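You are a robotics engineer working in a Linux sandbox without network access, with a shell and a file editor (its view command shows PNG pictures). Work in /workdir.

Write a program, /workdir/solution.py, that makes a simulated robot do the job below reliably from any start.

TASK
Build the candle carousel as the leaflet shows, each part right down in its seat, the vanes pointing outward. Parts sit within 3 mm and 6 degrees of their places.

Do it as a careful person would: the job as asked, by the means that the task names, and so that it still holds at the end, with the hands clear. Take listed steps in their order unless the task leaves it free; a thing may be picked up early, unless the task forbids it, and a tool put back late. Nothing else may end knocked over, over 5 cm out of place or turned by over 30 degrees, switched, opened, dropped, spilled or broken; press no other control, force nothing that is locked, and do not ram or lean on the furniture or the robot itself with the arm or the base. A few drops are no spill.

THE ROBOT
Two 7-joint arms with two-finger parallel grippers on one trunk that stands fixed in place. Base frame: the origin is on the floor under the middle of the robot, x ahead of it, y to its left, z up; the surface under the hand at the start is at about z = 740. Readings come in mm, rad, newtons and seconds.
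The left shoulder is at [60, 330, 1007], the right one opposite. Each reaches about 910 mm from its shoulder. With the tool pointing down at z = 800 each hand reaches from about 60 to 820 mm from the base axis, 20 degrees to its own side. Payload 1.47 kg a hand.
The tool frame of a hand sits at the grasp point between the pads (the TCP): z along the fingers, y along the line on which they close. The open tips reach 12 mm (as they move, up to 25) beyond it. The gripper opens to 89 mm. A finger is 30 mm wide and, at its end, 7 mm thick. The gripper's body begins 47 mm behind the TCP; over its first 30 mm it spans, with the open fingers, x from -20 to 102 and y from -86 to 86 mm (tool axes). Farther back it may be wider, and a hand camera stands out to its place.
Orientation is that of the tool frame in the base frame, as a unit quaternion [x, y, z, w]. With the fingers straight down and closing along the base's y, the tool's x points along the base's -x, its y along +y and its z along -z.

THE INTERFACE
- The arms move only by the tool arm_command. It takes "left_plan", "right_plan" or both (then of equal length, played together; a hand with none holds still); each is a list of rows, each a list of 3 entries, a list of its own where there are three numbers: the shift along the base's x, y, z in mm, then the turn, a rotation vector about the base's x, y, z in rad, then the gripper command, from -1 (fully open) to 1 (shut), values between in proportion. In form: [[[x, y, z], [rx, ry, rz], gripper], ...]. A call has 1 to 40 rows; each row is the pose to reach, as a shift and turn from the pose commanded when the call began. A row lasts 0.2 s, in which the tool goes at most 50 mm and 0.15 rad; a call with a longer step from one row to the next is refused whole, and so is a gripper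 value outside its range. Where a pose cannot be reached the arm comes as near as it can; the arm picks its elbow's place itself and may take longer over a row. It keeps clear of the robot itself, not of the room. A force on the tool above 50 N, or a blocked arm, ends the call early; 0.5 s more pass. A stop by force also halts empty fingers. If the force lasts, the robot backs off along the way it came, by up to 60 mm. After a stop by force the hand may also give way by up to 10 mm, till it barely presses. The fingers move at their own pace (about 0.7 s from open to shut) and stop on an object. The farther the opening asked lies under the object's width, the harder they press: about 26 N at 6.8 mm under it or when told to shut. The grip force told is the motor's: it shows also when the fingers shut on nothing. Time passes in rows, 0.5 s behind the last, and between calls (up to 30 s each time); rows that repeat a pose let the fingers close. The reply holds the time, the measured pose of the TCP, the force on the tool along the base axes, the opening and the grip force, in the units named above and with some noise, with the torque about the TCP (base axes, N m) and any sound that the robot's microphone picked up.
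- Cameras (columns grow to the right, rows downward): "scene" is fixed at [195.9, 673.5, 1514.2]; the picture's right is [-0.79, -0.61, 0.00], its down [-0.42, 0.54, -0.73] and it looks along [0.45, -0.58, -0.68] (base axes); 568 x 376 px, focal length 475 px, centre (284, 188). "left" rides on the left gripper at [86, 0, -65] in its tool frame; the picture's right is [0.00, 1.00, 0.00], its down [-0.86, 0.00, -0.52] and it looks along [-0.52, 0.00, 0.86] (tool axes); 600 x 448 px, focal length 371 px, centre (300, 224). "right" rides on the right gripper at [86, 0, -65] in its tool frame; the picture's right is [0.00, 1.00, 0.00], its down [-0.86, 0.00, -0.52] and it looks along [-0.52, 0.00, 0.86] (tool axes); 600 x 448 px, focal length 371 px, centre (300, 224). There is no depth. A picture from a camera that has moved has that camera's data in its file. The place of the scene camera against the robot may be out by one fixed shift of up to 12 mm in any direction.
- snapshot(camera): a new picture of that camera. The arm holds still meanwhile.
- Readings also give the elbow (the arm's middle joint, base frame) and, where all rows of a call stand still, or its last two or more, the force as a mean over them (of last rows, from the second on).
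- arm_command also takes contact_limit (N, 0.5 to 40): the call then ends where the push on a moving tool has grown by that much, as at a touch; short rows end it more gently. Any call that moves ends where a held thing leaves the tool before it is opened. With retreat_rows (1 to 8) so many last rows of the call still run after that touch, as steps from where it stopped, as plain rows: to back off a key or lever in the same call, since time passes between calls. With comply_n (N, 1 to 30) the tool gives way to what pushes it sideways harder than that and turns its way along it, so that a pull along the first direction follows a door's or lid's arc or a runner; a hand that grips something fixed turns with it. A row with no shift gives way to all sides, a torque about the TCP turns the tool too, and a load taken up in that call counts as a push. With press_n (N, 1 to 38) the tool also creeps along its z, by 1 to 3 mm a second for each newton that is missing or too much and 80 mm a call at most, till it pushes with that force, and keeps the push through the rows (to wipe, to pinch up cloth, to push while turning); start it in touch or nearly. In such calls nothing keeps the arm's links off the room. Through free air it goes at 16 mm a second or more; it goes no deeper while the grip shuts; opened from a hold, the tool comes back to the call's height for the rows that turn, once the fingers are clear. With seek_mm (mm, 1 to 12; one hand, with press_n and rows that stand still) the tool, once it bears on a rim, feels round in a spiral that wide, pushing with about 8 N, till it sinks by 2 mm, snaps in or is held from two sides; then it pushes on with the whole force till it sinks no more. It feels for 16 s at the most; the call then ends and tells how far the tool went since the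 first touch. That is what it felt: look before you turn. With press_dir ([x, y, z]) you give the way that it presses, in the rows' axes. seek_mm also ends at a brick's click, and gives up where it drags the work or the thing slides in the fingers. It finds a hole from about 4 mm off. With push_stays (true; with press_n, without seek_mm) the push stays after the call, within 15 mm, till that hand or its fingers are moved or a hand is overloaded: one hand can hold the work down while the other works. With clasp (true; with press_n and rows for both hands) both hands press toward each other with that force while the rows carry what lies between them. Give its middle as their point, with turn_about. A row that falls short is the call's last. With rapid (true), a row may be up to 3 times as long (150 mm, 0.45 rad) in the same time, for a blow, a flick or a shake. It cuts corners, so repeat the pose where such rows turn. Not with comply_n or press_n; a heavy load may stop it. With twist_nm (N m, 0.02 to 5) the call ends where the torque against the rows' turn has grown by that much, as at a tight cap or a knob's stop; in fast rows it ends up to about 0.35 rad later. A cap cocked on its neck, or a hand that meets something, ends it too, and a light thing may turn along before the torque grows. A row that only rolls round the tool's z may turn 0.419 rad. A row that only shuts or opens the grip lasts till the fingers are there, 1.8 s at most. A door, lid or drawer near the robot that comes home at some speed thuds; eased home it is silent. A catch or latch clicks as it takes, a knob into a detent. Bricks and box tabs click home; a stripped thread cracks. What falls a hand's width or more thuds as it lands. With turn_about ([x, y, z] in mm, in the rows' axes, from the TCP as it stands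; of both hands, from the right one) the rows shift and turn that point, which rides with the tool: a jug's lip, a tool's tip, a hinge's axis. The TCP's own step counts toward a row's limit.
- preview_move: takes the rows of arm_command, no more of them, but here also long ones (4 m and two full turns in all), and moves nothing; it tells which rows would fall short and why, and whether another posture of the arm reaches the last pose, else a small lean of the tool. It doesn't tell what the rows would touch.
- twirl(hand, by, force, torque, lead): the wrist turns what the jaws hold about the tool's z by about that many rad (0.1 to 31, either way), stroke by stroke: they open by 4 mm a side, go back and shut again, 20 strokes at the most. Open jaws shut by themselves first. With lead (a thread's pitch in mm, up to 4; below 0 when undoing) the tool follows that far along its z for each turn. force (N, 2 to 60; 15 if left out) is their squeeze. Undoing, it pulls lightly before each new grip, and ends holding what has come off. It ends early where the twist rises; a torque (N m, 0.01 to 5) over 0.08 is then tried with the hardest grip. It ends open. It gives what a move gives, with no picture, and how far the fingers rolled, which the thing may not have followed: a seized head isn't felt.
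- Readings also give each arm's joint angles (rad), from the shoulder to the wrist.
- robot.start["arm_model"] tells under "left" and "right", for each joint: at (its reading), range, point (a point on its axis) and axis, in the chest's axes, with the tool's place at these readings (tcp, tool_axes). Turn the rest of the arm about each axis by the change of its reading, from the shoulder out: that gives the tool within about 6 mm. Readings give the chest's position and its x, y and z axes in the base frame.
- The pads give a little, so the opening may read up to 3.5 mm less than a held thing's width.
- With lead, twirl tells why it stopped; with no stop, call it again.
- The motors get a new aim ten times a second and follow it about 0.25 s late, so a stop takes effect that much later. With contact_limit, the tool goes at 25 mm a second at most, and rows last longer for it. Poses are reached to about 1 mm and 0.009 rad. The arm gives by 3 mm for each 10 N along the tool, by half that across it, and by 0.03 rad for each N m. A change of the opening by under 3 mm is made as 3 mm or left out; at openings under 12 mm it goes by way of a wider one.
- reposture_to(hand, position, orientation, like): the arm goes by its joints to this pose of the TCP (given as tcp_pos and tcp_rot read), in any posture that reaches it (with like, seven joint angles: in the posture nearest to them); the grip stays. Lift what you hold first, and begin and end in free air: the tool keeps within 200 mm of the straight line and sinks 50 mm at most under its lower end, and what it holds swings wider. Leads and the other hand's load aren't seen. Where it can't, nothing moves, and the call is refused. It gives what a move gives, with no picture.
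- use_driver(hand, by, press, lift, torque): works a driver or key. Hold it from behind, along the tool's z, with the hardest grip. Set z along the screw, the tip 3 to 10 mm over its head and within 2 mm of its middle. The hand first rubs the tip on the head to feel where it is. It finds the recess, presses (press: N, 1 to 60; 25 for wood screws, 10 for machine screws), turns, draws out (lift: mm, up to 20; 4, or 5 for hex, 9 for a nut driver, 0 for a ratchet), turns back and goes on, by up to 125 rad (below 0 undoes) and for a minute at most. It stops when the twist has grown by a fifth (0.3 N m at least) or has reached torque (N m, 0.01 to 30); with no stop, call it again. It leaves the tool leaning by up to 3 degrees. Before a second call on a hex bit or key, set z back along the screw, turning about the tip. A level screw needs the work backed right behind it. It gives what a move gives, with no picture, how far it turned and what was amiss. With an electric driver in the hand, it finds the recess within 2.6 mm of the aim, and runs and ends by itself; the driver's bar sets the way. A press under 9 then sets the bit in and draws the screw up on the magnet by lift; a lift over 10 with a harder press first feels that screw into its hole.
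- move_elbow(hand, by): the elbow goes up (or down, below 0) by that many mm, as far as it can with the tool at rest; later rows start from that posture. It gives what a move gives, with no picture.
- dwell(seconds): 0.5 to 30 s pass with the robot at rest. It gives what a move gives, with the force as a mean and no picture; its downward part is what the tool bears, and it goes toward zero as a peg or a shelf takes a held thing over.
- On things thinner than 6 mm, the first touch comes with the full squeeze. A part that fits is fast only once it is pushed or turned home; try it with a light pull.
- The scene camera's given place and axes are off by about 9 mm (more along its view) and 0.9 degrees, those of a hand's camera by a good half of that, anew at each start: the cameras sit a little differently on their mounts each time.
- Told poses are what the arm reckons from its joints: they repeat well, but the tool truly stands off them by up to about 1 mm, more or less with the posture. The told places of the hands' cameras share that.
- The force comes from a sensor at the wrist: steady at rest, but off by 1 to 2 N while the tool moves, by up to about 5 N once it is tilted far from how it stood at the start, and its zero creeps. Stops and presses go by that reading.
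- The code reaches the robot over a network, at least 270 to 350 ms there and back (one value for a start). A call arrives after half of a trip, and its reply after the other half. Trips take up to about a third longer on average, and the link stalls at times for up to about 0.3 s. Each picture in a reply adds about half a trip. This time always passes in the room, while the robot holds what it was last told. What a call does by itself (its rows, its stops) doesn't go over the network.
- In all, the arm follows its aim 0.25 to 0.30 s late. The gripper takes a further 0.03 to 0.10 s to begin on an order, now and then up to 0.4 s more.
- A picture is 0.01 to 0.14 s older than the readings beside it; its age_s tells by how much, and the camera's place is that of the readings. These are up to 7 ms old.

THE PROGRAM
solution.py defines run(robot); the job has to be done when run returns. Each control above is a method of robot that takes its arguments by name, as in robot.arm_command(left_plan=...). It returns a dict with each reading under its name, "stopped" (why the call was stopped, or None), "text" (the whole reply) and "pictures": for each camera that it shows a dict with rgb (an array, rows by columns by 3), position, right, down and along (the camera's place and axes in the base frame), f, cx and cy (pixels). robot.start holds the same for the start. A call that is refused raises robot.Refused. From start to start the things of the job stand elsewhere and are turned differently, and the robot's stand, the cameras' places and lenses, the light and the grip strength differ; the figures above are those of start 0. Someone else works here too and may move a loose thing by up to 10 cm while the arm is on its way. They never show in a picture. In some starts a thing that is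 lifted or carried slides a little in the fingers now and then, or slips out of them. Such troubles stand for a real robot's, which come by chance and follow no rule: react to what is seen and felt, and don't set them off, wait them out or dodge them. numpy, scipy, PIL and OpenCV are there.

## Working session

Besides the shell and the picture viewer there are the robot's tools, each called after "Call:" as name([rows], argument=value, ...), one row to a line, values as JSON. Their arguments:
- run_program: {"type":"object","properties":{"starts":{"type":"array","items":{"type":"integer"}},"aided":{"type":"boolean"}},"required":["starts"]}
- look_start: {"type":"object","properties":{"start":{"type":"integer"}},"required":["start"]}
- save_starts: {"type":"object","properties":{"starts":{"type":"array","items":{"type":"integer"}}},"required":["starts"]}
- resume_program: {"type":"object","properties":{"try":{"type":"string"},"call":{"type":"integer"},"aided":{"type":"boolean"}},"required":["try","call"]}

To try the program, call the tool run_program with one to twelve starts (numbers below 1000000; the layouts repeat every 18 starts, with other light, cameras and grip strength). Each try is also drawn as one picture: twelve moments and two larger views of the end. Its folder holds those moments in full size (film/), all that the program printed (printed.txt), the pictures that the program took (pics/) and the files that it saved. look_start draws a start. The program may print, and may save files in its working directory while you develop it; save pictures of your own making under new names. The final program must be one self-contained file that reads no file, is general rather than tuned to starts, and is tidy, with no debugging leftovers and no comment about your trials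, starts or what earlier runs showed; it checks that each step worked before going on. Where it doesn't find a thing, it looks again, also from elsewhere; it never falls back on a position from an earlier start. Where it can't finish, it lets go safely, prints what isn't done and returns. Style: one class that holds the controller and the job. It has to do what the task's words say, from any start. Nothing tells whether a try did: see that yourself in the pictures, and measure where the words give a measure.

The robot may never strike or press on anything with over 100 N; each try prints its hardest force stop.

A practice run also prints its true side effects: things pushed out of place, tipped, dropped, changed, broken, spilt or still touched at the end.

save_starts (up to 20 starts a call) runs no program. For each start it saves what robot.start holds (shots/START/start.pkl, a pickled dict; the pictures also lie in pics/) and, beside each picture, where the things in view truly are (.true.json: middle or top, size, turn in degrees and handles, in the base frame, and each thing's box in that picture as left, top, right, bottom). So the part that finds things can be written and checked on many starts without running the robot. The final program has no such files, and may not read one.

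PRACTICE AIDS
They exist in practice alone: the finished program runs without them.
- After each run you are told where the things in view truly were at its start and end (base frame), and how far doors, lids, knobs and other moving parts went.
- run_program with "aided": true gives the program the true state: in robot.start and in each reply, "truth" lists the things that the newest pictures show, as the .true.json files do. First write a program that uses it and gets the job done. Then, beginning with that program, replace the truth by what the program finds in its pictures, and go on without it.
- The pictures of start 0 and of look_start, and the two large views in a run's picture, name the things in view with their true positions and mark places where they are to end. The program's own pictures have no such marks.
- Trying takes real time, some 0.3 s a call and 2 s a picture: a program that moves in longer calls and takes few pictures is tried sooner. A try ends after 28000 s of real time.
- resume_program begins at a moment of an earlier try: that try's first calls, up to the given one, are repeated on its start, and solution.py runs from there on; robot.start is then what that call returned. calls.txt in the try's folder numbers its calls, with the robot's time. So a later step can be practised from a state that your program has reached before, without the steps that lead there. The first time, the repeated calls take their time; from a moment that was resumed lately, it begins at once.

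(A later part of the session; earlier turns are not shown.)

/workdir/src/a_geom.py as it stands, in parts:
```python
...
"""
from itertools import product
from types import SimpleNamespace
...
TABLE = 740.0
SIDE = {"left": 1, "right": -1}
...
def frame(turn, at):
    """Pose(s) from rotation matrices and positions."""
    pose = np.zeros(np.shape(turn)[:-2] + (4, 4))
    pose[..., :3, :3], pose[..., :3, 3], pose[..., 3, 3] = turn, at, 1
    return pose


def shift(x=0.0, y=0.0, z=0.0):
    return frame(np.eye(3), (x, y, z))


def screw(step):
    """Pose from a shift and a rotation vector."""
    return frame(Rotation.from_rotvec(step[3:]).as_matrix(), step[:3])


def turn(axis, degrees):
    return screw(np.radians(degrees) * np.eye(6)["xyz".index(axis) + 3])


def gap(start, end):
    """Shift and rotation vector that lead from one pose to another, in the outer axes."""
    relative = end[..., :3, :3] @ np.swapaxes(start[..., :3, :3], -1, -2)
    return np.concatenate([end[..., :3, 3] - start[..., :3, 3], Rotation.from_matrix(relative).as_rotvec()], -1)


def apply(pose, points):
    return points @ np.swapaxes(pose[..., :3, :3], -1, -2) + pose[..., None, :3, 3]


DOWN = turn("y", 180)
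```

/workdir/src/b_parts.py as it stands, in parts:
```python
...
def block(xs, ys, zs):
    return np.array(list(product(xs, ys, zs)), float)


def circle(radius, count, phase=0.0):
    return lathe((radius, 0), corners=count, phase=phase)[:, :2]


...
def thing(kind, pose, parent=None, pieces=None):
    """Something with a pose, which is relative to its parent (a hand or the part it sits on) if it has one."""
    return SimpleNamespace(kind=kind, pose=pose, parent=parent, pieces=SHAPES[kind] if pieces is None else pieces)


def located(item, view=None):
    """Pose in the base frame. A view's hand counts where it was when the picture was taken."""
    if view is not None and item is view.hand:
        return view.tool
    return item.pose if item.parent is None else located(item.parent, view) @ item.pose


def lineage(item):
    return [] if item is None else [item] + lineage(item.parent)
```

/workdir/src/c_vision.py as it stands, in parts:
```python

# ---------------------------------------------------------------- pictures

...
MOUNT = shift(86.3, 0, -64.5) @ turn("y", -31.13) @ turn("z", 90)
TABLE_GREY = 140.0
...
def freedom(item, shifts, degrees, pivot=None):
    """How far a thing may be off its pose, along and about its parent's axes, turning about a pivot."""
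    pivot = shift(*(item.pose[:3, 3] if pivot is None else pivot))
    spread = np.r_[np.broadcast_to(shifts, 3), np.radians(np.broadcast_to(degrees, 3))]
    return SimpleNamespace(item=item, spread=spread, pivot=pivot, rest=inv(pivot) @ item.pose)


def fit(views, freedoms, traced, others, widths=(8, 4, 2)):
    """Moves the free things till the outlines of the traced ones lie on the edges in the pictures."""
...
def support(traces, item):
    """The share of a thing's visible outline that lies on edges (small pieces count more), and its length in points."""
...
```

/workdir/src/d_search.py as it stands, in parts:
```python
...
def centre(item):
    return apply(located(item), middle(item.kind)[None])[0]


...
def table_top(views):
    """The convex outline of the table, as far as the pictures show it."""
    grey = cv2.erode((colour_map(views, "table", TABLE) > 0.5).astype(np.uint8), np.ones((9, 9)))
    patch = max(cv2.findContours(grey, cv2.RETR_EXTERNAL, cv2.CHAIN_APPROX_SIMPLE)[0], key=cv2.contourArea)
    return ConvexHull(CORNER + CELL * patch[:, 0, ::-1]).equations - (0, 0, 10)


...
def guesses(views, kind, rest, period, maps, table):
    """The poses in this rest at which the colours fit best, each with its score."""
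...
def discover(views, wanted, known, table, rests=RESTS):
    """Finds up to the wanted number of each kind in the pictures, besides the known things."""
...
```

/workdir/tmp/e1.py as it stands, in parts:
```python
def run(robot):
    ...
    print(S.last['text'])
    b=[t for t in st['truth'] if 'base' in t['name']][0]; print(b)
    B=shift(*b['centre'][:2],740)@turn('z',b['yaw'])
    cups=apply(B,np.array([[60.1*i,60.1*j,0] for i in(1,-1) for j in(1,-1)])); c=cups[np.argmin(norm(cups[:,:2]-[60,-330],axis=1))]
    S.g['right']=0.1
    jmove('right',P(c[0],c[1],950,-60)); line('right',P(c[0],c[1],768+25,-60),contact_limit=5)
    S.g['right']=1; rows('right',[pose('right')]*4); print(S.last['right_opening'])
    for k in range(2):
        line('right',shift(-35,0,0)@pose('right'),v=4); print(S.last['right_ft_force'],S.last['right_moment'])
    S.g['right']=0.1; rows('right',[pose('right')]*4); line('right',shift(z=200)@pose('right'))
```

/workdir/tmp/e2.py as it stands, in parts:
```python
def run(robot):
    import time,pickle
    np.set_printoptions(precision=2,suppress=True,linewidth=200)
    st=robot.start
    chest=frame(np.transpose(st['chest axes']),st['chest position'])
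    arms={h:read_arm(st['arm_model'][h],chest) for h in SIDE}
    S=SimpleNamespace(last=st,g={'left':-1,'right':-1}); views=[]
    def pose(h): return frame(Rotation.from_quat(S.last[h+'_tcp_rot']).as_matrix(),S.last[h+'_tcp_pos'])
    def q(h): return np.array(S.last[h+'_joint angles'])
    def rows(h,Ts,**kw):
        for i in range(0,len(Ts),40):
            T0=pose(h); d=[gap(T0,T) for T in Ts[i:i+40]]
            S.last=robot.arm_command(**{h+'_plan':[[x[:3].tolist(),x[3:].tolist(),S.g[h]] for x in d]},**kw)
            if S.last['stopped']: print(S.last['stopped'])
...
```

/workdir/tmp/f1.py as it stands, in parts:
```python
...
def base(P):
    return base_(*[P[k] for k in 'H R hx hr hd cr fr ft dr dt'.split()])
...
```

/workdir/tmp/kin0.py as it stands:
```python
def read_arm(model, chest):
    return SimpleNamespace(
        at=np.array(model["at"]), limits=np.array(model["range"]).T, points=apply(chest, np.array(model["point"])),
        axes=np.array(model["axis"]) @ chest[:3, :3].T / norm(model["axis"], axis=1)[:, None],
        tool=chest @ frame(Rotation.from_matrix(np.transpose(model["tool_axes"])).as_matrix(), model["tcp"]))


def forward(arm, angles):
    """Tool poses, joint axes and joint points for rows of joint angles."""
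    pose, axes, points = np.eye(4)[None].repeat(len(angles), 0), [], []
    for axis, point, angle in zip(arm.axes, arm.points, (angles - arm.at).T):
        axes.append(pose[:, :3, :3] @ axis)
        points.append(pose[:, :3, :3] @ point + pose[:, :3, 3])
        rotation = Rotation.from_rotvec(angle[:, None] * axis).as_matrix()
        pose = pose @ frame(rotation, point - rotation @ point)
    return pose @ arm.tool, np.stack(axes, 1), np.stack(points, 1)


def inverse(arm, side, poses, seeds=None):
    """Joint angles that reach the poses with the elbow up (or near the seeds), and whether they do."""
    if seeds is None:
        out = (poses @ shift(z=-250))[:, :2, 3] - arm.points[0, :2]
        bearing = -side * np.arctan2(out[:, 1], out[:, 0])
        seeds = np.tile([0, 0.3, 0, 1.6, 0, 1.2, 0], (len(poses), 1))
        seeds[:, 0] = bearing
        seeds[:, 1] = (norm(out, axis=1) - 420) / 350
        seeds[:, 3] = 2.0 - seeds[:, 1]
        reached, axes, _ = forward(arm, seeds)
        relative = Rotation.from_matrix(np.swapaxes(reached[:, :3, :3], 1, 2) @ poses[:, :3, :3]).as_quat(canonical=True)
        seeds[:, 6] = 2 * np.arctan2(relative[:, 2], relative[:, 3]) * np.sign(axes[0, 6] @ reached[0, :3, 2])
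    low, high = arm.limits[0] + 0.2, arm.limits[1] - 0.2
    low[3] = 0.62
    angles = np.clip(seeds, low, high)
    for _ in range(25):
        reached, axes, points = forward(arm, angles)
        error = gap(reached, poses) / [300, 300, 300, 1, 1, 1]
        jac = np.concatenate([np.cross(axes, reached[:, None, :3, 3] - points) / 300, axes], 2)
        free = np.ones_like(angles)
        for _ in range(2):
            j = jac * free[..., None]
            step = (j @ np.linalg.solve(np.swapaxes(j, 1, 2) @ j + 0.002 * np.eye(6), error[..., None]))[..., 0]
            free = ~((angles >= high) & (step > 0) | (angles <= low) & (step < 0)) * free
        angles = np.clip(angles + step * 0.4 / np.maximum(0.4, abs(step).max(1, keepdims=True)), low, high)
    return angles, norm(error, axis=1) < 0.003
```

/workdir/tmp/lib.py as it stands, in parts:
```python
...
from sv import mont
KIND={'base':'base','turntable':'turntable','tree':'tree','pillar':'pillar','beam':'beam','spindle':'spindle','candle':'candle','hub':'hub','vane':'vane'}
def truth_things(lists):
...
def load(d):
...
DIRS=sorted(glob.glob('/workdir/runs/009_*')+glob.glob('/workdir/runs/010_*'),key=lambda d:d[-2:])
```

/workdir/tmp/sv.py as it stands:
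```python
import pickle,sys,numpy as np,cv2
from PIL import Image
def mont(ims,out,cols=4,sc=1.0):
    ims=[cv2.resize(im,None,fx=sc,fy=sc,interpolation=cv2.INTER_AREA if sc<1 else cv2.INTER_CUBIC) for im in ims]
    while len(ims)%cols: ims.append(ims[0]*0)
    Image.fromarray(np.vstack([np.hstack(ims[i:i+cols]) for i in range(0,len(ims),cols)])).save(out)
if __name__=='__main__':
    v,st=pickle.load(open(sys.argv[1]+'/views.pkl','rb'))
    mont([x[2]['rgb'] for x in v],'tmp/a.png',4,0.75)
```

```bash
cd /workdir; python - <<'E'
s=open('tmp/kin0.py').read()
s='''

# ---------------------------------------------------------------- reach and room

'''+s.replace('''def read_arm(model, chest):
''','''def read_arm(model, chest):
    """An arm's joint axes in the base frame."""
''').replace('''        error = gap(reached, poses) / [300, 300, 300, 1, 1, 1]
''','''        error = gap(reached, poses) / [300, 300, 300, 1, 1, 1]
        if abs(error).max() < 2e-4:
            break
''')
s+='''

def awkwardness(angles):
    """A cost for a stretched or swivelled elbow, and for a wrist that is straight or near its end."""
    return (9 * np.maximum(0.95 - angles[..., 3], 0) + 5 * np.maximum(abs(angles[..., 6]) - 2.55, 0)
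            + 7 * np.maximum(0.35 - abs(angles[..., 5]), 0) + 1.5 * abs(angles[..., 2]) + 0.3 * abs(angles[..., 4]))


@cache
def cloud(kind):
    """Points on the surface of a kind of thing."""
    spacing, found = {"leaflet": 12, "base": 4}.get(kind, 3), []
    for part in SHAPES[kind]:
        for a, b, c in [] if part.flat else part.points[ConvexHull(part.points).simplices]:
            steps = np.linspace(0, 1, int(max(norm(b - a), norm(c - a), norm(c - b)) / spacing * 1.5) + 2)
            u, v = (grid.reshape(-1, 1) for grid in np.meshgrid(steps, steps))
            found.append(a + u * (b - a) + u * v * (c - b))
    points = np.vstack(found)
    cells = np.round(points / spacing).astype(int)
    outermost = np.argsort(-norm(points - points.mean(0), axis=1))
    return points[outermost[np.unique(cells[outermost], axis=0, return_index=True)[1]]]


def clouds(things):
    return np.vstack([np.zeros((0, 3))] + [apply(located(item), cloud(item.kind)) for item in things])


def hand_boxes(opening, narrowest):
    """The gripper as boxes in the tool frame, mirrored in y: low corner, high corner and the margin to keep."""
    end, half = tip(opening), opening / 2
    return np.array([
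        (-15.7, narrowest / 2, end - 38, 15.7, half + 7, tip(narrowest), 0.8),
        (-7.5, half, end - 38, 7.5, half + 14, end - 10, 1.5), (-15, half, -47, 15, half + 20, end - 30, 3),
        (-15, half, -47, 15, half + 28, end - 38, 3), (-15, half, -77, 15, half + 43, end - 55, 4),
        (-21, 0, -77, 21, 51, -47, 5), (-30, 0, -105, 30, 51, -77, 6), (-42, 0, -250, 42, 51, -105, 6),
        (-62, 0, -125, -30, 22, -76, 6), (72, 0, -105, 114, 14, -56, 8), (35, 0, -128, 80, 10, -88, 8)])


def room(poses, boxes, points, floor=-np.inf):
    """For each pose, how far the boxes stay from the points and over the floor, beyond their margins (25 at most)."""
    low, high, margin = boxes[:, :3], boxes[:, 3:6], boxes[:, 6]
    corners = np.array([block((a[0], b[0]), (-b[1], b[1]), (a[2], b[2])) for a, b in zip(low, high)])
    heights = (corners @ poses[:, None, 2, :3, None])[..., 0].min(-1) + poses[:, None, 2, 3]
    result = np.minimum((heights - margin).min(1) - floor, 25)
    points = points[points[:, 2] > heights.min() - 35]
    for k in np.flatnonzero(result > -1):
        local = apply(inv(poses[k]), points[points[:, 2] > heights[k].min() - 35])
        local[:, 1] = abs(local[:, 1])
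        local = local[((local > low.min(0) - 35) & (local < high.max(0) + 35)).all(1), None]
        if len(local):
            apart = np.maximum(low - local, local - high)
            distance = norm(np.maximum(apart, 0), axis=2) + np.minimum(apart.max(2), 0)
            result[k] = min(result[k], (distance - margin).min())
    return result


def link_room(arm, angles, points):
    """For each posture, how far the forearm and the wrist stay from the points."""
    poses, _, joints = forward(arm, angles)
    result = np.full(len(angles), 25.0)
    for k, (elbow, wrist, knuckle) in enumerate(zip(joints[:, 3], joints[:, 5], (poses @ shift(z=-247))[:, :3, 3])):
        near = points[points[:, 2] > min(elbow[2], wrist[2], knuckle[2]) - 95]
        for start, end in ((elbow, wrist), (wrist, knuckle)) if len(near) else ():
            share = np.clip((near - start) @ (end - start) / norm(end - start) ** 2, 0, 1)[:, None]
            result[k] = min(result[k], norm(near - start - share * (end - start), axis=1).min() - 68)
    return result


def spaced(poses, length, angle):
    """Indices into a dense path such that each step is at most that long and turns at most that far."""
    steps = gap(poses[:-1], poses[1:])
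    along = np.r_[0, np.cumsum(np.maximum(norm(steps[:, :3], axis=1) / length, norm(steps[:, 3:], axis=1) / angle))]
    return np.searchsorted(along, np.linspace(0, along[-1], int(along[-1]) + 2)[1:] - 1e-9)


# ---------------------------------------------------------------- grasps and seats

# For each kind: the width where it is gripped, the fingers' play before they shut, where along its x and how low
# they may reach, and the turns about its z after which it fits the fingers or its seat alike.
ROUND = tuple(range(0, 360, 15))
GRIPS = {
    "turntable": SimpleNamespace(width=18, play=12, places=[(0, 13)], spins=ROUND),
    "tree": SimpleNamespace(width=22.6, play=8, places=[(0, 13.5)], spins=ROUND),
    "pillar": SimpleNamespace(width=18, play=10, places=[(0, 106)], spins=ROUND),
    "beam": SimpleNamespace(width=24, play=8, places=[(0, 2.5), (30, 2.5), (-30, 2.5)], spins=(0, 180)),
    "spindle": SimpleNamespace(width=15.8, play=10, places=[(0, 124)], spins=ROUND),
    "candle": SimpleNamespace(width=13.5, play=10, places=[(0, 38)], spins=ROUND),
    "hub": SimpleNamespace(width=54.6, play=10, places=[(0, 2.5)], spins=ROUND),
    "vane": SimpleNamespace(width=10, play=6, places=[(16.5, 2), (12, 2), (16.5, 3.5)], spins=(0,)),
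}
# The leaflet's steps: the kind of part, what it sits on, how deep it sinks and its seats.
STEPS = [
    ("turntable", "base", 7.5, [shift(z=24.6)]),
    ("tree", "turntable", 8, [shift(*at, 2) for at in TREE_HOLES]),
    ("pillar", "base", 13, [shift(*at, 9) for at in PILLAR_HOLES]),
    ("beam", "base", 13, [shift(z=142)]),
    ("spindle", "base", 112, [shift(z=44)]),
    ("candle", "base", 15, [shift(*at, 25) for at in CUPS]),
    ("hub", "spindle", 23, [shift(z=141)]),
    ("vane", "hub", 11.7, [shift(*VANE_HOLES[k], 16) @ turn("z", 60 * k) for k in (0, 3, 1, 4, 2, 5)]),
]


@cache
def grasps(kind):
    """Tool poses in a part's frame, each with a cost, cheapest first. A pitch above zero raises the camera."""
    grip, found = GRIPS[kind], []
    flips = (0, 180) if kind == "vane" else (0,)
    for (k, (x, low)), flip, pitch in product(enumerate(grip.places), flips, (0, 8, -8, 16, -16, 25, -25, 35, 45, 55)):
        aside = np.clip(pitch / 3, -9, 9) * (len(grip.spins) > 2)
        lift = (15.7 - abs(aside)) * abs(np.sin(np.radians(pitch)))
        pose = shift(x, 0, low + lift) @ turn("z", flip) @ DOWN @ turn("y", pitch) @ shift(aside, 0, -tip(grip.width))
        boxes = hand_boxes(grip.width + 3, grip.width + 3)
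        if room(pose[None], boxes, cloud(kind))[0] > -0.3:
            found.append((abs(pitch) / 12 + (pitch < 0) * 0.3 + 0.8 * k + flip / 70, pose))
    return sorted(found, key=lambda grasp: grasp[0])
'''
open('src/e_plan.py','w').write(s)
s=open('src/a_geom.py').read()
s=s.replace("from itertools import product","from functools import cache\nfrom itertools import product")
open('src/a_geom.py','w').write(s)
E
cat > src/f_job.py <<'E'


# ---------------------------------------------------------------- the job

class CarouselBuilder:
    """Moves the arms, keeps track of the things on the table and builds the carousel."""

    def __init__(self, robot):
        self.robot, self.readings = robot, robot.start
        chest = frame(np.transpose(robot.start["chest axes"]), robot.start["chest position"])
        self.hands = [self.make_hand(name, chest) for name in SIDE]
        self.things, self.table, self.base = [], None, None
        self.floor = TABLE + 195
        self.seats = [SimpleNamespace(kind=kind, on=on, sink=sink, pose=pose, part=None)
                      for kind, on, sink, poses in STEPS for pose in poses]

    def make_hand(self, name, chest):
        hand = thing("hand", None, pieces=[])
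        hand.name, hand.side, hand.arm = name, SIDE[name], read_arm(self.robot.start["arm_model"][name], chest)
        hand.camera, hand.white = thing("camera", MOUNT, hand, []), None
        hand.grip, hand.load = -1.0, None
        self.read(hand)
        hand.aim = hand.pose
        return hand

    def note(self, *words):
        pass

    # ------------------------------------------------------------ moving

    def read(self, hand):
        value = {key: self.readings[f"{hand.name}_{key}"] for key in ("tcp_pos", "tcp_rot", "joint angles", "opening", "ft_force")}
        hand.pose = frame(Rotation.from_quat(value["tcp_rot"]).as_matrix(), value["tcp_pos"])
        hand.angles, hand.opening, hand.force = np.array(value["joint angles"]), value["opening"], np.array(value["ft_force"])

    def follow(self, hand, poses, **options):
        """Takes the tool through the poses, one a row. Returns whether it was stopped on the way."""
        batch = 40 if options else 20
        for first in range(0, len(poses), batch):
            rows = np.array(poses[first:first + batch])
            plan = [[step[:3].tolist(), step[3:].tolist(), hand.grip] for step in gap(hand.aim, rows)]
            self.readings = self.robot.arm_command(**{hand.name + "_plan": plan}, **options)
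            self.read(hand)
            lag = gap(rows[-1], hand.pose)
            stopped = self.readings["stopped"]
            astray = stopped or norm(lag[:3]) > 3 or norm(lag[3:]) > 0.03
            hand.aim = hand.pose if astray else between(rows[-1], hand.pose, 0.25)
            if astray:
                self.note("astray", hand.name, lag, stopped)
            if hand.load and hand.opening < GRIPS[hand.load.kind].width - 5:
                self.lose(hand.load)
                hand.load = None
                raise RuntimeError("a part slipped out of the fingers")
            if stopped:
                return True
        return False

    def line(self, hand, goal, step=30.0, **options):
        way = gap(hand.aim, goal)
        count = int(max(norm(way[:3]) / step, norm(way[3:]) / 0.1)) + 1
        return self.follow(hand, [between(hand.aim, goal, (k + 1) / count) for k in range(count)], **options)

    def set_grip(self, hand, opening):
        hand.grip = float(np.clip(1 - opening / 44.5, -1, 1))
        self.follow(hand, [hand.aim])

    def obstacles(self, *ignored):
        return clouds([item for item in self.things if not any(item is other for other in ignored) and not self.held(item)])

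    def held(self, item):
        return any(item is hand.load for hand in self.hands)

    def clearance(self, hand, angles, boxes, points):
        """The room that the arm, the gripper and its load have in each posture."""
        poses = forward(hand.arm, angles)[0]
        result = np.minimum(room(poses, boxes, points, self.floor), link_room(hand.arm, angles, points))
        if hand.load:
            result = np.minimum(result, room(poses @ hand.load.pose, part_boxes(hand.load.kind), points, self.floor))
        return result

    def routes(self, hand, goal):
        """Paths in joint angles from here to a goal: straight, or lifted and drawn in at either end."""
        lifts = ((0, 0), (50, 0), (110, 20), (110, 90), (180, 60), (200, 150), (280, 220))
        ends = []
        for pose, angles in ((hand.pose, hand.angles), (forward(hand.arm, goal[None])[0][0], goal)):
            inward = hand.arm.points[0, :2] - pose[:2, 3]
            poses = np.array([shift(*inward / norm(inward) * pull, up) @ pose for up, pull in lifts[1:]])
            raised, reached = inverse(hand.arm, hand.side, poses, np.tile(angles, (len(poses), 1)))
            ends.append([(0, angles)] + [(sum(lift), q) for lift, q, ok in zip(lifts[1:], raised, reached) if ok])
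        for (_, first), (_, second) in sorted(product(*ends), key=lambda pair: pair[0][0] + pair[1][0]):
            corners = [hand.angles, first, second, goal]
            yield np.vstack([np.linspace(a, b, int(abs(b - a).max() / 0.004) + 2) for a, b in zip(corners, corners[1:])])

    def travel(self, hand, goal, angles=None, opening=None):
        """Goes to a pose through free air, along a path that keeps clear of all known things."""
        if angles is None:
            angles = inverse(hand.arm, hand.side, goal[None])[0][0]
        for other in self.hands:
            if other is not hand:
                self.park(other)
        widths = (hand.opening, hand.opening if opening is None else opening)
        boxes, points = hand_boxes(max(widths), min(widths)), self.obstacles()
        at_ends = self.clearance(hand, np.array([hand.angles, angles]), boxes, points)
        best = (-np.inf, None)
        for path in self.routes(hand, angles):
            poses = forward(hand.arm, path)[0]
            checks = spaced(poses, 14, 0.1)
            away = norm(poses[checks, None, :3, 3] - poses[[0, -1], :3, 3], axis=2)
            needed = np.minimum((at_ends - 1 + away / 8).min(1), 15)
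            spare = (self.clearance(hand, path[checks], boxes, points) - needed).min()
            best = max(best, (spare, poses), key=lambda option: option[0])
            if spare >= 0:
                break
        spare, poses = best
        if spare < -9:
            raise RuntimeError("there is no clear way for the arm")
        if opening is not None:
            hand.grip = float(np.clip(1 - opening / 44.5, -1, 1))
        hand.parked = False
        if self.follow(hand, list(poses[spaced(poses, 42, 0.125)[:-1]]) + [goal]):
            raise RuntimeError("the arm was stopped on its way")
        elbows = forward(hand.arm, np.array([hand.angles, angles]))[2][:, 3]
        self.note("travel", hand.name, round(spare, 1), "elbow", round(norm(elbows[0] - elbows[1])), hand.angles - angles)
        if norm(elbows[0] - elbows[1]) > 60 or abs(hand.angles - angles).max() > 0.9 or norm(gap(goal, hand.pose)[:3]) > 3:
            self.reposture(hand, goal, angles)

    def reposture(self, hand, goal, angles):
        try:
            self.readings = self.robot.reposture_to(hand=hand.name, position=goal[:3, 3].tolist(), like=angles.tolist(),
                                                    orientation=Rotation.from_matrix(goal[:3, :3]).as_quat().tolist())
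        except self.robot.Refused as refusal:
            self.note("refused", refusal)
            return
        self.read(hand)
        hand.aim = between(goal, hand.pose, 0.5)
        self.note("repostured", hand.angles - angles)

    def park(self, hand):
        if not getattr(hand, "parked", False):
            others = [other for other in self.hands if other is not hand]
            flags = [getattr(other, "parked", False) for other in others]
            for other in others:
                other.parked = True
            try:
                self.travel(hand, shift(340, 460 * hand.side, 1090) @ turn("z", 100 * hand.side) @ DOWN)
            finally:
                for other, flag in zip(others, flags):
                    other.parked = flag
            hand.parked = True

    def assess(self, hand, ways, boxes, points):
        """Costs of ways (each a row of tool poses), infinite where one is out of reach or blocked; and their first postures."""
        angles, reached = inverse(hand.arm, hand.side, ways.reshape(-1, 4, 4))
        angles = angles.reshape(ways.shape[:2] + (7,))
        usable = reached.reshape(ways.shape[:2]).all(1) & (np.ptp(angles, axis=1).max(1) < 1.0)
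        usable &= (hand.side * ways[:, :, 1, 3] > -240).all(1)
        costs = np.where(usable, awkwardness(angles).max(1), np.inf)
        for k in np.flatnonzero(usable):
            spare = room(ways[k], boxes, points, self.floor)
            free = room(ways[k], boxes, points).min() if spare.min() > 0 else -1
            free = min(free, link_room(hand.arm, angles[k], points).min()) if free > 0 else free
            costs[k] += max(8 - free, 0) ** 2 / 16 if free > 0 else np.inf
        return costs, angles[:, 0]

    # ------------------------------------------------------------ looking

    def snap(self, hand):
        picture = self.robot.snapshot(camera=hand.name)["pictures"][hand.name]
        rgb = picture["rgb"].astype(np.float32)
        if hand.white is None:
            hand.white = np.median(rgb[(rgb.min(2) > 70) & (np.ptp(rgb, axis=2) < 0.17 * rgb.max(2))], 0)
        axes = Rotation.from_matrix(np.c_[picture["right"], picture["down"], picture["along"]]).as_matrix()
        return SimpleNamespace(hand=hand, tool=frame(axes @ MOUNT[:3, :3].T, hand.pose[:3, 3]), layers={},
                               image=cv2.GaussianBlur(rgb, (0, 0), 0.6) * (TABLE_GREY / hand.white),
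                               fingers=thing("fingers", np.eye(4), hand, fingers(hand.opening)))

    def look_at(self, hand, point, distance, spins=ROUND, opening=None):
        """Takes a picture of a point from the nearest good place, or returns None if there is none."""
        ray = np.array([-0.42, 0, 0.91])
        poses = [shift(*point) @ turn("z", spin) @ DOWN @ turn("y", pitch) @ shift(*-distance * ray - MOUNT[:3, 3])
                 for spin in spins for pitch in (-15, 0, 20, 40)]
        width = max(hand.opening, opening or 0)
        costs, angles = self.assess(hand, np.array(poses)[:, None], hand_boxes(width + 20, 0), self.obstacles())
        if hand.load:
            costs[room(np.array(poses) @ hand.load.pose, part_boxes(hand.load.kind), self.obstacles(), self.floor) < 15] = np.inf
        best = np.argmin(costs + 0.5 * norm(angles - hand.angles, axis=1))
        if np.isinf(costs[best]):
            return None
        self.travel(hand, poses[best], angles[best], opening)
        return self.snap(hand)

    def sweep(self, hand, stations):
        views = []
        for x, y, yaw, pitch in stations:
            self.travel(hand, shift(x, y * hand.side, 1065) @ turn("z", yaw * hand.side) @ DOWN @ turn("y", pitch), opening=89)
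            views.append(self.snap(hand))
        return views

    def survey(self):
        """Looks the table over, measures how the cameras sit on the hands and finds all things."""
        views = []
        for hand in self.hands:
            views += self.sweep(hand, STATIONS[0])
            own = [view for view in views if view.hand is hand]
            fit(own, [freedom(hand.camera, 8, 1)], ["fingers"], [], (40, 20, 8))
            self.table = table_top(views)
            found = guesses(views, "base", shift(), 90, {}, self.table)
            if not found:
                continue
            self.base = thing("base", found[0][1])
            top = self.base.pose[:3, 3] + (0, 0, 22)
            bearing = np.degrees(np.arctan2(*(top - hand.arm.points[0])[1::-1]))
            for spin, opening in ((260, 12), (150, 34), (50, 18)):
                views.append(self.look_at(hand, top, 320, bearing + hand.side * spin + np.array([-15, 0, 15]), opening))
            views = [view for view in views if view]
        if self.base is None:
            raise RuntimeError("the base wasn't found")
        for widths in ((14, 8, 4), (4, 2, 2)):
            free = [freedom(hand.camera, 8, 1) for hand in self.hands] + [freedom(self.base, (10, 10, 0.05), (0.02, 0.02, 5))]
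            traces = fit(views, free, ["fingers", self.base], self.things, widths)
            self.note("calibration", support(traces, self.base), [gap(MOUNT, hand.camera.pose) for hand in self.hands])
            if not self.things:
                self.things = discover(views, {"base": 1}, [], self.table)
                if not self.things:
                    raise RuntimeError("the base wasn't found")
                self.base = self.things[0]
                self.complete(views, PARTS, FIXTURES)
        if self.missing(PARTS) or self.missing(FIXTURES):
            views += [view for hand in self.hands for view in self.sweep(hand, STATIONS[1])]
            self.complete(views, PARTS, FIXTURES)
        self.floor = TABLE

    def missing(self, counts):
        lacking = {kind: count - sum(item.kind == kind for item in self.things) for kind, count in counts.items()}
        return {kind: count for kind, count in lacking.items() if count > 0}

    def complete(self, views, *groups):
        for counts in groups:
            self.things += discover(views, self.missing(counts), self.things, self.table)
        self.note("missing", self.missing(PARTS), self.missing(FIXTURES))

    def lose(self, item):
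        self.things = [other for other in self.things if other is not item]
        for seat in self.seats:
            if seat.part is item:
                seat.part = None
        self.last_seen = centre(item)

    def search(self, kind):
        """Looks for a part that isn't where it was: first around that place, then all over the table."""
        views, spot = [], np.r_[getattr(self, "last_seen", centre(self.base))[:2], TABLE + 10]
        hand = self.hands[int(spot[1] < 0)]
        for spins in (ROUND[:8], ROUND[8:16], ROUND[16:]):
            views += [view for view in [self.look_at(hand, spot, 330, spins, 89)] if view]
        for stations in ((), *STATIONS):
            views += [view for hand in self.hands for view in self.sweep(hand, stations)]
            self.things += discover(views, self.missing({kind: PARTS[kind]}), self.things, self.table)
            if not self.missing({kind: PARTS[kind]}):
                return

    def loose(self, kind):
        return [item for item in self.things if item.kind == kind and item.parent is None]

    def assembly(self):
        return [item for item in self.things if lineage(item)[-1] is self.base]

    def measure_assembly(self, views, widths=(8, 4, 2)):
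        """Fits the base and what is built on it to the pictures. Returns the share of their outlines that was found."""
        built = self.assembly()
        free = [freedom(self.base, (2, 2, 0.05), (0.02, 0.02, 1))]
        for seat in self.seats:
            if seat.part and seat.kind in PLAY:
                free.append(freedom(seat.part, *PLAY[seat.kind]))
        traces = fit(views, free, built, self.things, widths)
        shares = np.array([support(traces, item) for item in built])
        return shares[:, 0] @ shares[:, 1] / max(shares[:, 1].sum(), 1)

    def measure_load(self, hand, views):
        """Fits the held part to the pictures: it lies flat between the pads, but may have slid or swung."""
        item = hand.load
        start, axis = item.pose, item.pose[:3, 2]
        pivot = shift(z=tip(hand.opening) - 8) @ turn("y", np.degrees(np.arctan2(-axis[0], -axis[2])))
        about_z = 3 if item.kind in ("turntable", "hub") else 0.4
        loose = support(fit(views, [freedom(item, (3, 0.5, 3), (0.5, 5, about_z), pivot)], [item], self.things, (12, 6, 3, 2)), item)
        slid, item.pose = item.pose, start
        tight = support(fit(views, [freedom(item, (0.6, 0.3, 0.05), (0.3, 0.7, about_z), pivot)], [item], self.things, (6, 3, 2)), item)
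        moved = gap(inv(pivot) @ start, inv(pivot) @ slid)
        self.note("load", item.kind, "loose", loose, moved, "tight", tight, gap(inv(pivot) @ start, inv(pivot) @ item.pose))
        if loose[0] > tight[0] + 0.1 or abs(moved[2]) > 2.5 and loose[0] > tight[0]:
            item.pose = slid
        return max(loose[0], tight[0])

    # ------------------------------------------------------------ planning

    def seat_pose(self, seat):
        return located(next(item for item in self.assembly() if item.kind == seat.on)) @ seat.pose

    def assess_picks(self, hand, item, grasp):
        grip = GRIPS[item.kind]
        goals = np.array([item.pose @ turn("z", spin) @ grasp for spin in grip.spins])
        ways = np.stack([goals @ shift(z=-back) for back in (HOVER, 50, 25, 0)] + [shift(z=LIFT) @ goals], 1)
        return self.assess(hand, ways, hand_boxes(grip.width + grip.play, grip.width), self.obstacles(item))

    def assess_places(self, hand, seat, grasp, *ignored):
        grip = GRIPS[seat.kind]
        goals = np.array([self.seat_pose(seat) @ turn("z", spin) @ grasp for spin in grip.spins])
        ways = np.stack([shift(z=hover_height(seat) * share) @ goals for share in (1, 0.6, 0.3, 0)]
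                        + [goals @ shift(z=-back) for back in (30, RETREAT)], 1)
        return self.assess(hand, ways, hand_boxes(grip.width + 6, grip.width), self.obstacles(*ignored))

    def plan(self, item, seat):
        """The cheapest hand and grasp with which a part can be both taken and put into a seat."""
        best = SimpleNamespace(cost=np.inf)
        for (cost, grasp), hand in product(grasps(item.kind), self.hands):
            cost += hand.side * centre(item)[1] < 0
            if cost < best.cost - 0.3 and norm(centre(item)[:2] - hand.arm.points[0, :2]) < 900:
                picks, starts = self.assess_picks(hand, item, grasp)
                if cost + picks.min() < best.cost:
                    places, ends = self.assess_places(hand, seat, grasp, item)
                    totals = cost + picks[:, None] + places + 0.12 * (
                        norm(starts[:, None] - ends, axis=2) + norm(starts - hand.angles, axis=1)[:, None])
                    k = totals.min(1).argmin()
                    if totals[k].min() < best.cost:
                        best = SimpleNamespace(cost=totals[k].min(), hand=hand, item=item, seat=seat, angles=starts[k],
                                               grasp=turn("z", GRIPS[item.kind].spins[k]) @ grasp)
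        return best

    def choose(self, kind):
        """A plan for some loose part of this kind and some empty seat."""
        seats = [seat for seat in self.seats if seat.kind == kind and not seat.part]
        items = sorted(self.loose(kind), key=lambda item: centre(item)[0] - 20 * centre(item)[2])
        best = SimpleNamespace(cost=np.inf)
        for seat, item in product(seats, items):
            best = min(best, self.plan(item, seat), key=lambda plan: plan.cost)
            if best.cost < 9:
                break
        if np.isinf(best.cost):
            raise RuntimeError(f"no {kind} can be reached and put in")
        return best

    # ------------------------------------------------------------ handling

    def refit(self, item, views, widths):
        lean = {"vane": 2.5, "spindle": 1}.get(item.kind, 0.1)
        free = freedom(item, (4, 4, 0.4 if item.kind == "vane" else 0.05), (lean, lean, 5))
        share, length = support(fit(views, [free], [item], self.things, widths), item)
        self.note("refit", item.kind, round(share, 2), length, gap(free.pivot @ free.rest, item.pose))
        return share > 0.5 and length > 20

    def pick(self, plan):
        hand, item, grip = plan.hand, plan.item, GRIPS[plan.item.kind]
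        self.travel(hand, item.pose @ plan.grasp @ shift(z=-HOVER), plan.angles, grip.width + grip.play)
        views = [self.snap(hand)]
        if not self.refit(item, views, (14, 7, 3, 2)):
            self.lose(item)
            raise RuntimeError(f"the {item.kind} has been moved")
        self.line(hand, item.pose @ plan.grasp @ shift(z=-HOVER + 20))
        if self.line(hand, item.pose @ plan.grasp, 5, contact_limit=4):
            raise RuntimeError(f"the fingers met something beside the {item.kind}")
        views.append(self.snap(hand))
        if not self.refit(item, views, (4, 2)):
            raise RuntimeError(f"the {item.kind} isn't between the fingers")
        standing = inv(hand.pose) @ item.pose
        self.set_grip(hand, 0)
        self.note("gripped", item.kind, hand.opening, hand.force, gap(inv(plan.grasp), standing))
        if not grip.width - 4 < hand.opening < grip.width + 2:
            raise RuntimeError(f"the grip on the {item.kind} isn't right")
        pads = shift(z=tip(grip.width) - 8)
        offset = gap(np.eye(4), inv(pads) @ standing @ plan.grasp @ pads) * (1, 0, 1, 0, 1, 0)
        item.pose, item.parent, hand.load = pads @ screw(offset) @ inv(plan.grasp @ pads), hand, item
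        self.line(hand, shift(z=LIFT) @ hand.aim, 8)

    def place(self, hand, seat):
        item, grip = hand.load, GRIPS[seat.kind]
        costs, angles = self.assess_places(hand, seat, inv(item.pose))
        k = np.argmin(costs + 0.12 * norm(angles - hand.angles, axis=1))
        if np.isinf(costs[k]):
            raise RuntimeError(f"the {item.kind}'s seat can't be reached")
        spin = turn("z", grip.spins[k])

        def over(height, aside=(0, 0)):
            return self.seat_pose(seat) @ shift(*aside, height) @ spin @ inv(item.pose)

        def offset():
            return gap(spin, inv(self.seat_pose(seat)) @ located(item))

        self.travel(hand, over(hover_height(seat)), angles[k])
        views = [self.snap(hand)]
        self.note("seen", self.measure_load(hand, views), self.measure_assembly(views, (14, 7, 3, 2)))
        self.line(hand, over(seat.sink + 15), 12)
        self.line(hand, over(seat.sink + 4), 4, contact_limit=3)
        views.append(self.snap(hand))
        self.note("seen", self.measure_load(hand, views[-1:]), self.measure_assembly(views))
        for aside in SPIRAL:
            self.line(hand, over(seat.sink + 2, aside), 2)
            self.note("above", aside, offset())
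            if seat.sink > 50 and not self.line(hand, over(seat.sink - 6, aside), 1.2, contact_limit=3):
                self.line(hand, over(20, aside), 5, contact_limit=3)
            if not self.readings["stopped"]:
                self.line(hand, over(-8, aside), 1.2, contact_limit=3)
            self.note("DOWN", item.kind, offset(), "force", hand.force, hand.pose[:3, 3])
            if offset()[2] < min(seat.sink - 3, 10):
                break
        else:
            raise RuntimeError(f"the {item.kind} doesn't go into its seat")
        parent = next(other for other in self.assembly() if other.kind == seat.on)
        item.pose, item.parent, seat.part, hand.load = seat.pose @ spin, parent, item, None
        self.set_grip(hand, grip.width + 6)
        self.line(hand, hand.aim @ shift(z=-RETREAT), 10)
        views = [self.snap(hand)]
        self.measure_assembly(views)
        free = freedom(item, 3, 4)
        share = support(fit(views, [free], [item], self.things), item)
        self.note("SEATED", item.kind, share, gap(seat.pose @ spin, item.pose))
        item.pose = free.pivot @ free.rest

    def put_in(self, kind):
        if not self.loose(kind):
            self.search(kind)
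        plan = self.choose(kind)
        self.note("PLAN", kind, plan.hand.name, round(plan.cost, 1), "pitch", round(np.degrees(np.arccos(-plan.grasp[2, 2]))))
        self.pick(plan)
        self.place(plan.hand, plan.seat)

    def run(self):
        self.survey()
        for kind, _, _, poses in STEPS:
            for _ in poses:
                self.put_in(kind)
        for hand in self.hands:
            self.park(hand)


def run(robot):
    CarouselBuilder(robot).run()
E
cat >> src/e_plan.py <<'E'


def hover_height(seat):
    return seat.sink + {"spindle": 20, "hub": 60}.get(seat.kind, 40)


@cache
def part_boxes(kind):
    return np.array([(*part.points.min(0) * (1, 0, 1), *abs(part.points).max(0)[:2] * (0, 1) + part.points.max(0)[:2] * (1, 0),
                      part.points[:, 2].max(), 2) for part in SHAPES[kind] if not part.flat])


HOVER, LIFT, RETREAT = 80, 50, 70
SPIRAL = [(0, 0), (0, 0)] + [tuple(at) for radius, count in ((0.9, 6), (1.8, 9)) for at in circle(radius, count)]
# How far a seated part may be off, in mm and degrees.
PLAY = {"turntable": ((0.3, 0.3, 0.1), (0.1, 0.1, 4)), "pillar": ((0.2, 0.2, 0.05), (0.1, 0.1, 0.1)),
        "beam": ((0.4, 0.4, 0.1), (0.2, 0.1, 0.3)), "spindle": ((0.2, 0.2, 0.1), (0.3, 0.3, 0.1)),
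        "hub": ((0.3, 0.3, 0.2), (1, 1, 5))}
# Where a hand stops to look the table over, as x, y, yaw and pitch on its own side.
STATIONS = [[(600, 130, 10, 0), (600, 400, 40, 0), (640, 420, 180, 31), (430, 420, 180, 31), (450, 150, 170, 31), (640, 150, 170, 31)],
            [(400, 280, 180, 20), (540, 540, 190, 31), (690, 290, 180, 40), (550, 280, 180, 31), (600, 20, 150, 35)]]
E
python - <<'E'
s=open('/workdir/src/a_geom.py').read()
s=s.replace('''def apply(''','''def between(start, end, share):
    step = gap(start, end) * share
    return frame(screw(step)[:3, :3] @ start[:3, :3], start[:3, 3] + step[:3])


def apply(''')
open('/workdir/src/a_geom.py','w').write(s)
s=open('/workdir/src/c_vision.py').read()
s=s.replace('''    pivot = shift(*(item.pose[:3, 3] if pivot is None else pivot))
''','''    pivot = shift(*item.pose[:3, 3]) if pivot is None else pivot
''').replace('''"""How far a thing may be off its pose, along and about its parent's axes, turning about a pivot."""''','''"""How far a thing may be off its pose, along and about the axes of a pivot frame (else its parent's, at its origin)."""''')
open('/workdir/src/c_vision.py','w').write(s)
E
cat > tmp/p1.py <<'E'
from lib import *
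for d in [DIRS[int(a)] for a in sys.argv[1:]]:
    V,st=pickle.load(open(d+'/views.pkl','rb')); F,M=pickle.load(open('w%s.pkl'%d[-2:],'rb'))
    J=CarouselBuilder(SimpleNamespace(start=st)); J.things=[thing(k,p) for k,p in F]; J.base=J.things[0]; J.floor=TABLE
    for t in J.things:
        if t.kind in('base','turntable','tree','beam','hub'): t.pose=shift(*t.pose[:2,3],740)@turn('z',np.degrees(np.arctan2(t.pose[1,0],t.pose[0,0])))
    if not any(t.kind=='leaflet' for t in J.things): J.things.append(thing('leaflet',shift(860,-20,740)))
    out=[]; t0=time.time()
    for kind,on,_,poses in STEPS:
        out.append(kind[:3])
        for _ in poses:
            try:
                p=J.choose(kind); item,seat=p.item,p.seat
                pitch=np.degrees(np.arccos(np.clip(-p.grasp[2,2],-1,1)))*np.sign(p.grasp[2,0])
                out.append(f"{p.hand.name[0]}{pitch:.0f}{'f' if kind=='vane' and p.grasp[1,1]<0 else ''}:{p.cost:.0f}")
            except RuntimeError as e:
                out.append('FAIL'); seat=[s for s in J.seats if s.kind==kind and not s.part][0]
                if not J.loose(kind): continue
                item=J.loose(kind)[0]
            item.parent=[t for t in J.assembly() if t.kind==on][0]; item.pose=seat.pose; seat.part=item
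    print(int(d[-2:])%18,J.base.pose[:2,3].round(),'%.0fs'%(time.time()-t0),*out,flush=True)
E
cd tmp; export OMP_NUM_THREADS=1 OPENBLAS_NUM_THREADS=1; python -c "
from lib import *
for k in GRIPS: t=time.time(); print(k,len(cloud(k)),[(round(float(np.degrees(np.arccos(np.clip(-g[2,2],-1,1)))*np.sign(g[2,0]))),round(c,1)) for c,g in grasps(k)][:30],round(time.time()-t,2))
print([len(cloud(k)) for k in('base','leaflet','vane rack','pillar rack')])
"; python p1.py 0 2 & python p1.py 3 10; wait
```

```text
turntable 1867 [(0, 0.0), (8, 0.7), (-8, 1.0), (16, 1.3), (-16, 1.6), (25, 2.1), (-25, 2.4), (35, 2.9), (45, 3.8), (55, 4.6)] 0.32
tree 434 [(0, 0.0), (8, 0.7), (-8, 1.0), (16, 1.3), (-16, 1.6), (25, 2.1), (-25, 2.4), (35, 2.9), (45, 3.8), (55, 4.6)] 0.08
pillar 1164 [(0, 0.0), (8, 0.7), (-8, 1.0), (16, 1.3), (-16, 1.6), (25, 2.1), (-25, 2.4), (35, 2.9), (45, 3.8), (55, 4.6)] 0.56
beam 1486 [(0, 0.0), (8, 0.7), (0, 0.8), (-8, 1.0), (16, 1.3), (8, 1.5), (0, 1.6), (-16, 1.6), (-8, 1.8), (25, 2.1), (16, 2.1), (8, 2.3), (-25, 2.4), (-16, 2.4), (-8, 2.6), (25, 2.9), (35, 2.9), (16, 2.9), (-25, 3.2), (-16, 3.2), (25, 3.7), (35, 3.7), (45, 3.8), (-25, 4.0), (35, 4.5), (45, 4.5), (55, 4.6), (45, 5.3), (55, 5.4), (55, 6.2)] 0.15
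spindle 568 [(0, 0.0), (8, 0.7), (-8, 1.0), (16, 1.3), (-16, 1.6), (25, 2.1), (-25, 2.4), (35, 2.9), (45, 3.8), (55, 4.6)] 0.54
candle 378 [(0, 0.0), (8, 0.7), (-8, 1.0), (16, 1.3), (-16, 1.6), (25, 2.1), (-25, 2.4), (35, 2.9), (45, 3.8), (55, 4.6)] 0.13
hub 874 [(0, 0.0), (8, 0.7), (-8, 1.0), (16, 1.3), (-16, 1.6), (25, 2.1), (-25, 2.4), (35, 2.9), (45, 3.8), (55, 4.6)] 0.1
vane 783 [(0, 0.0), (8, 0.7), (0, 0.8), (-8, 1.0), (8, 1.5), (0, 1.6), (-16, 1.6), (-8, 1.8), (16, 2.1), (8, 2.3), (-25, 2.4), (-16, 2.4), (-8, 2.6), (0, 2.6), (25, 2.9), (-25, 3.2), (-16, 3.2), (8, 3.2), (0, 3.4), (-8, 3.5), (35, 3.7), (16, 3.9), (-25, 4.0), (8, 4.0), (0, 4.2), (-8, 4.3), (45, 4.5), (25, 4.7), (16, 4.7), (8, 4.8)] 0.11
[6533, 1437, 2094, 2602]
3 [614. -33.] 44s tur l-0:0 tre l-0:1 l25:8 l25:5 pil l8:1 l8:1 bea l-0:1 spi l8:1 can r-8:2 r-8:2 r-0:3 r-0:6 hub l16:2 van r8f:9 r8:5 r-8f:6 r-25:7 r-0:5 FAIL
0 [667. -84.] 65s tur l8:2 tre l8:2 l16:3 l-25:11 pil l8:1 l25:3 bea l25:6 spi l25:3 can r-8:2 r-8:2 r-0:3 FAIL hub l25:3 van r16f:9 r-8f:5 r-8f:6 r-8:6 r8:6 r16f:9
10 [655. -36.] 43s tur r-0:0 tre l-0:1 l8:2 l25:4 pil l8:1 l16:2 bea l8:2 spi l16:2 can r-8:2 r-8:1 r-0:4 FAIL hub l16:2 van r-25:7 r8:6 r8:6 r8:5 r45f:19 FAIL
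2 [479.  16.] 31s tur l-0:0 tre l-0:1 l-0:1 l-0:1 pil l-0:0 l-0:0 bea l-0:0 spi l-0:0 can r-8:1 r-8:1 r-8:1 r-8:1 hub l-0:0 van l8:4 r8:4 r8:5 r8:4 r8:5 FAIL
```

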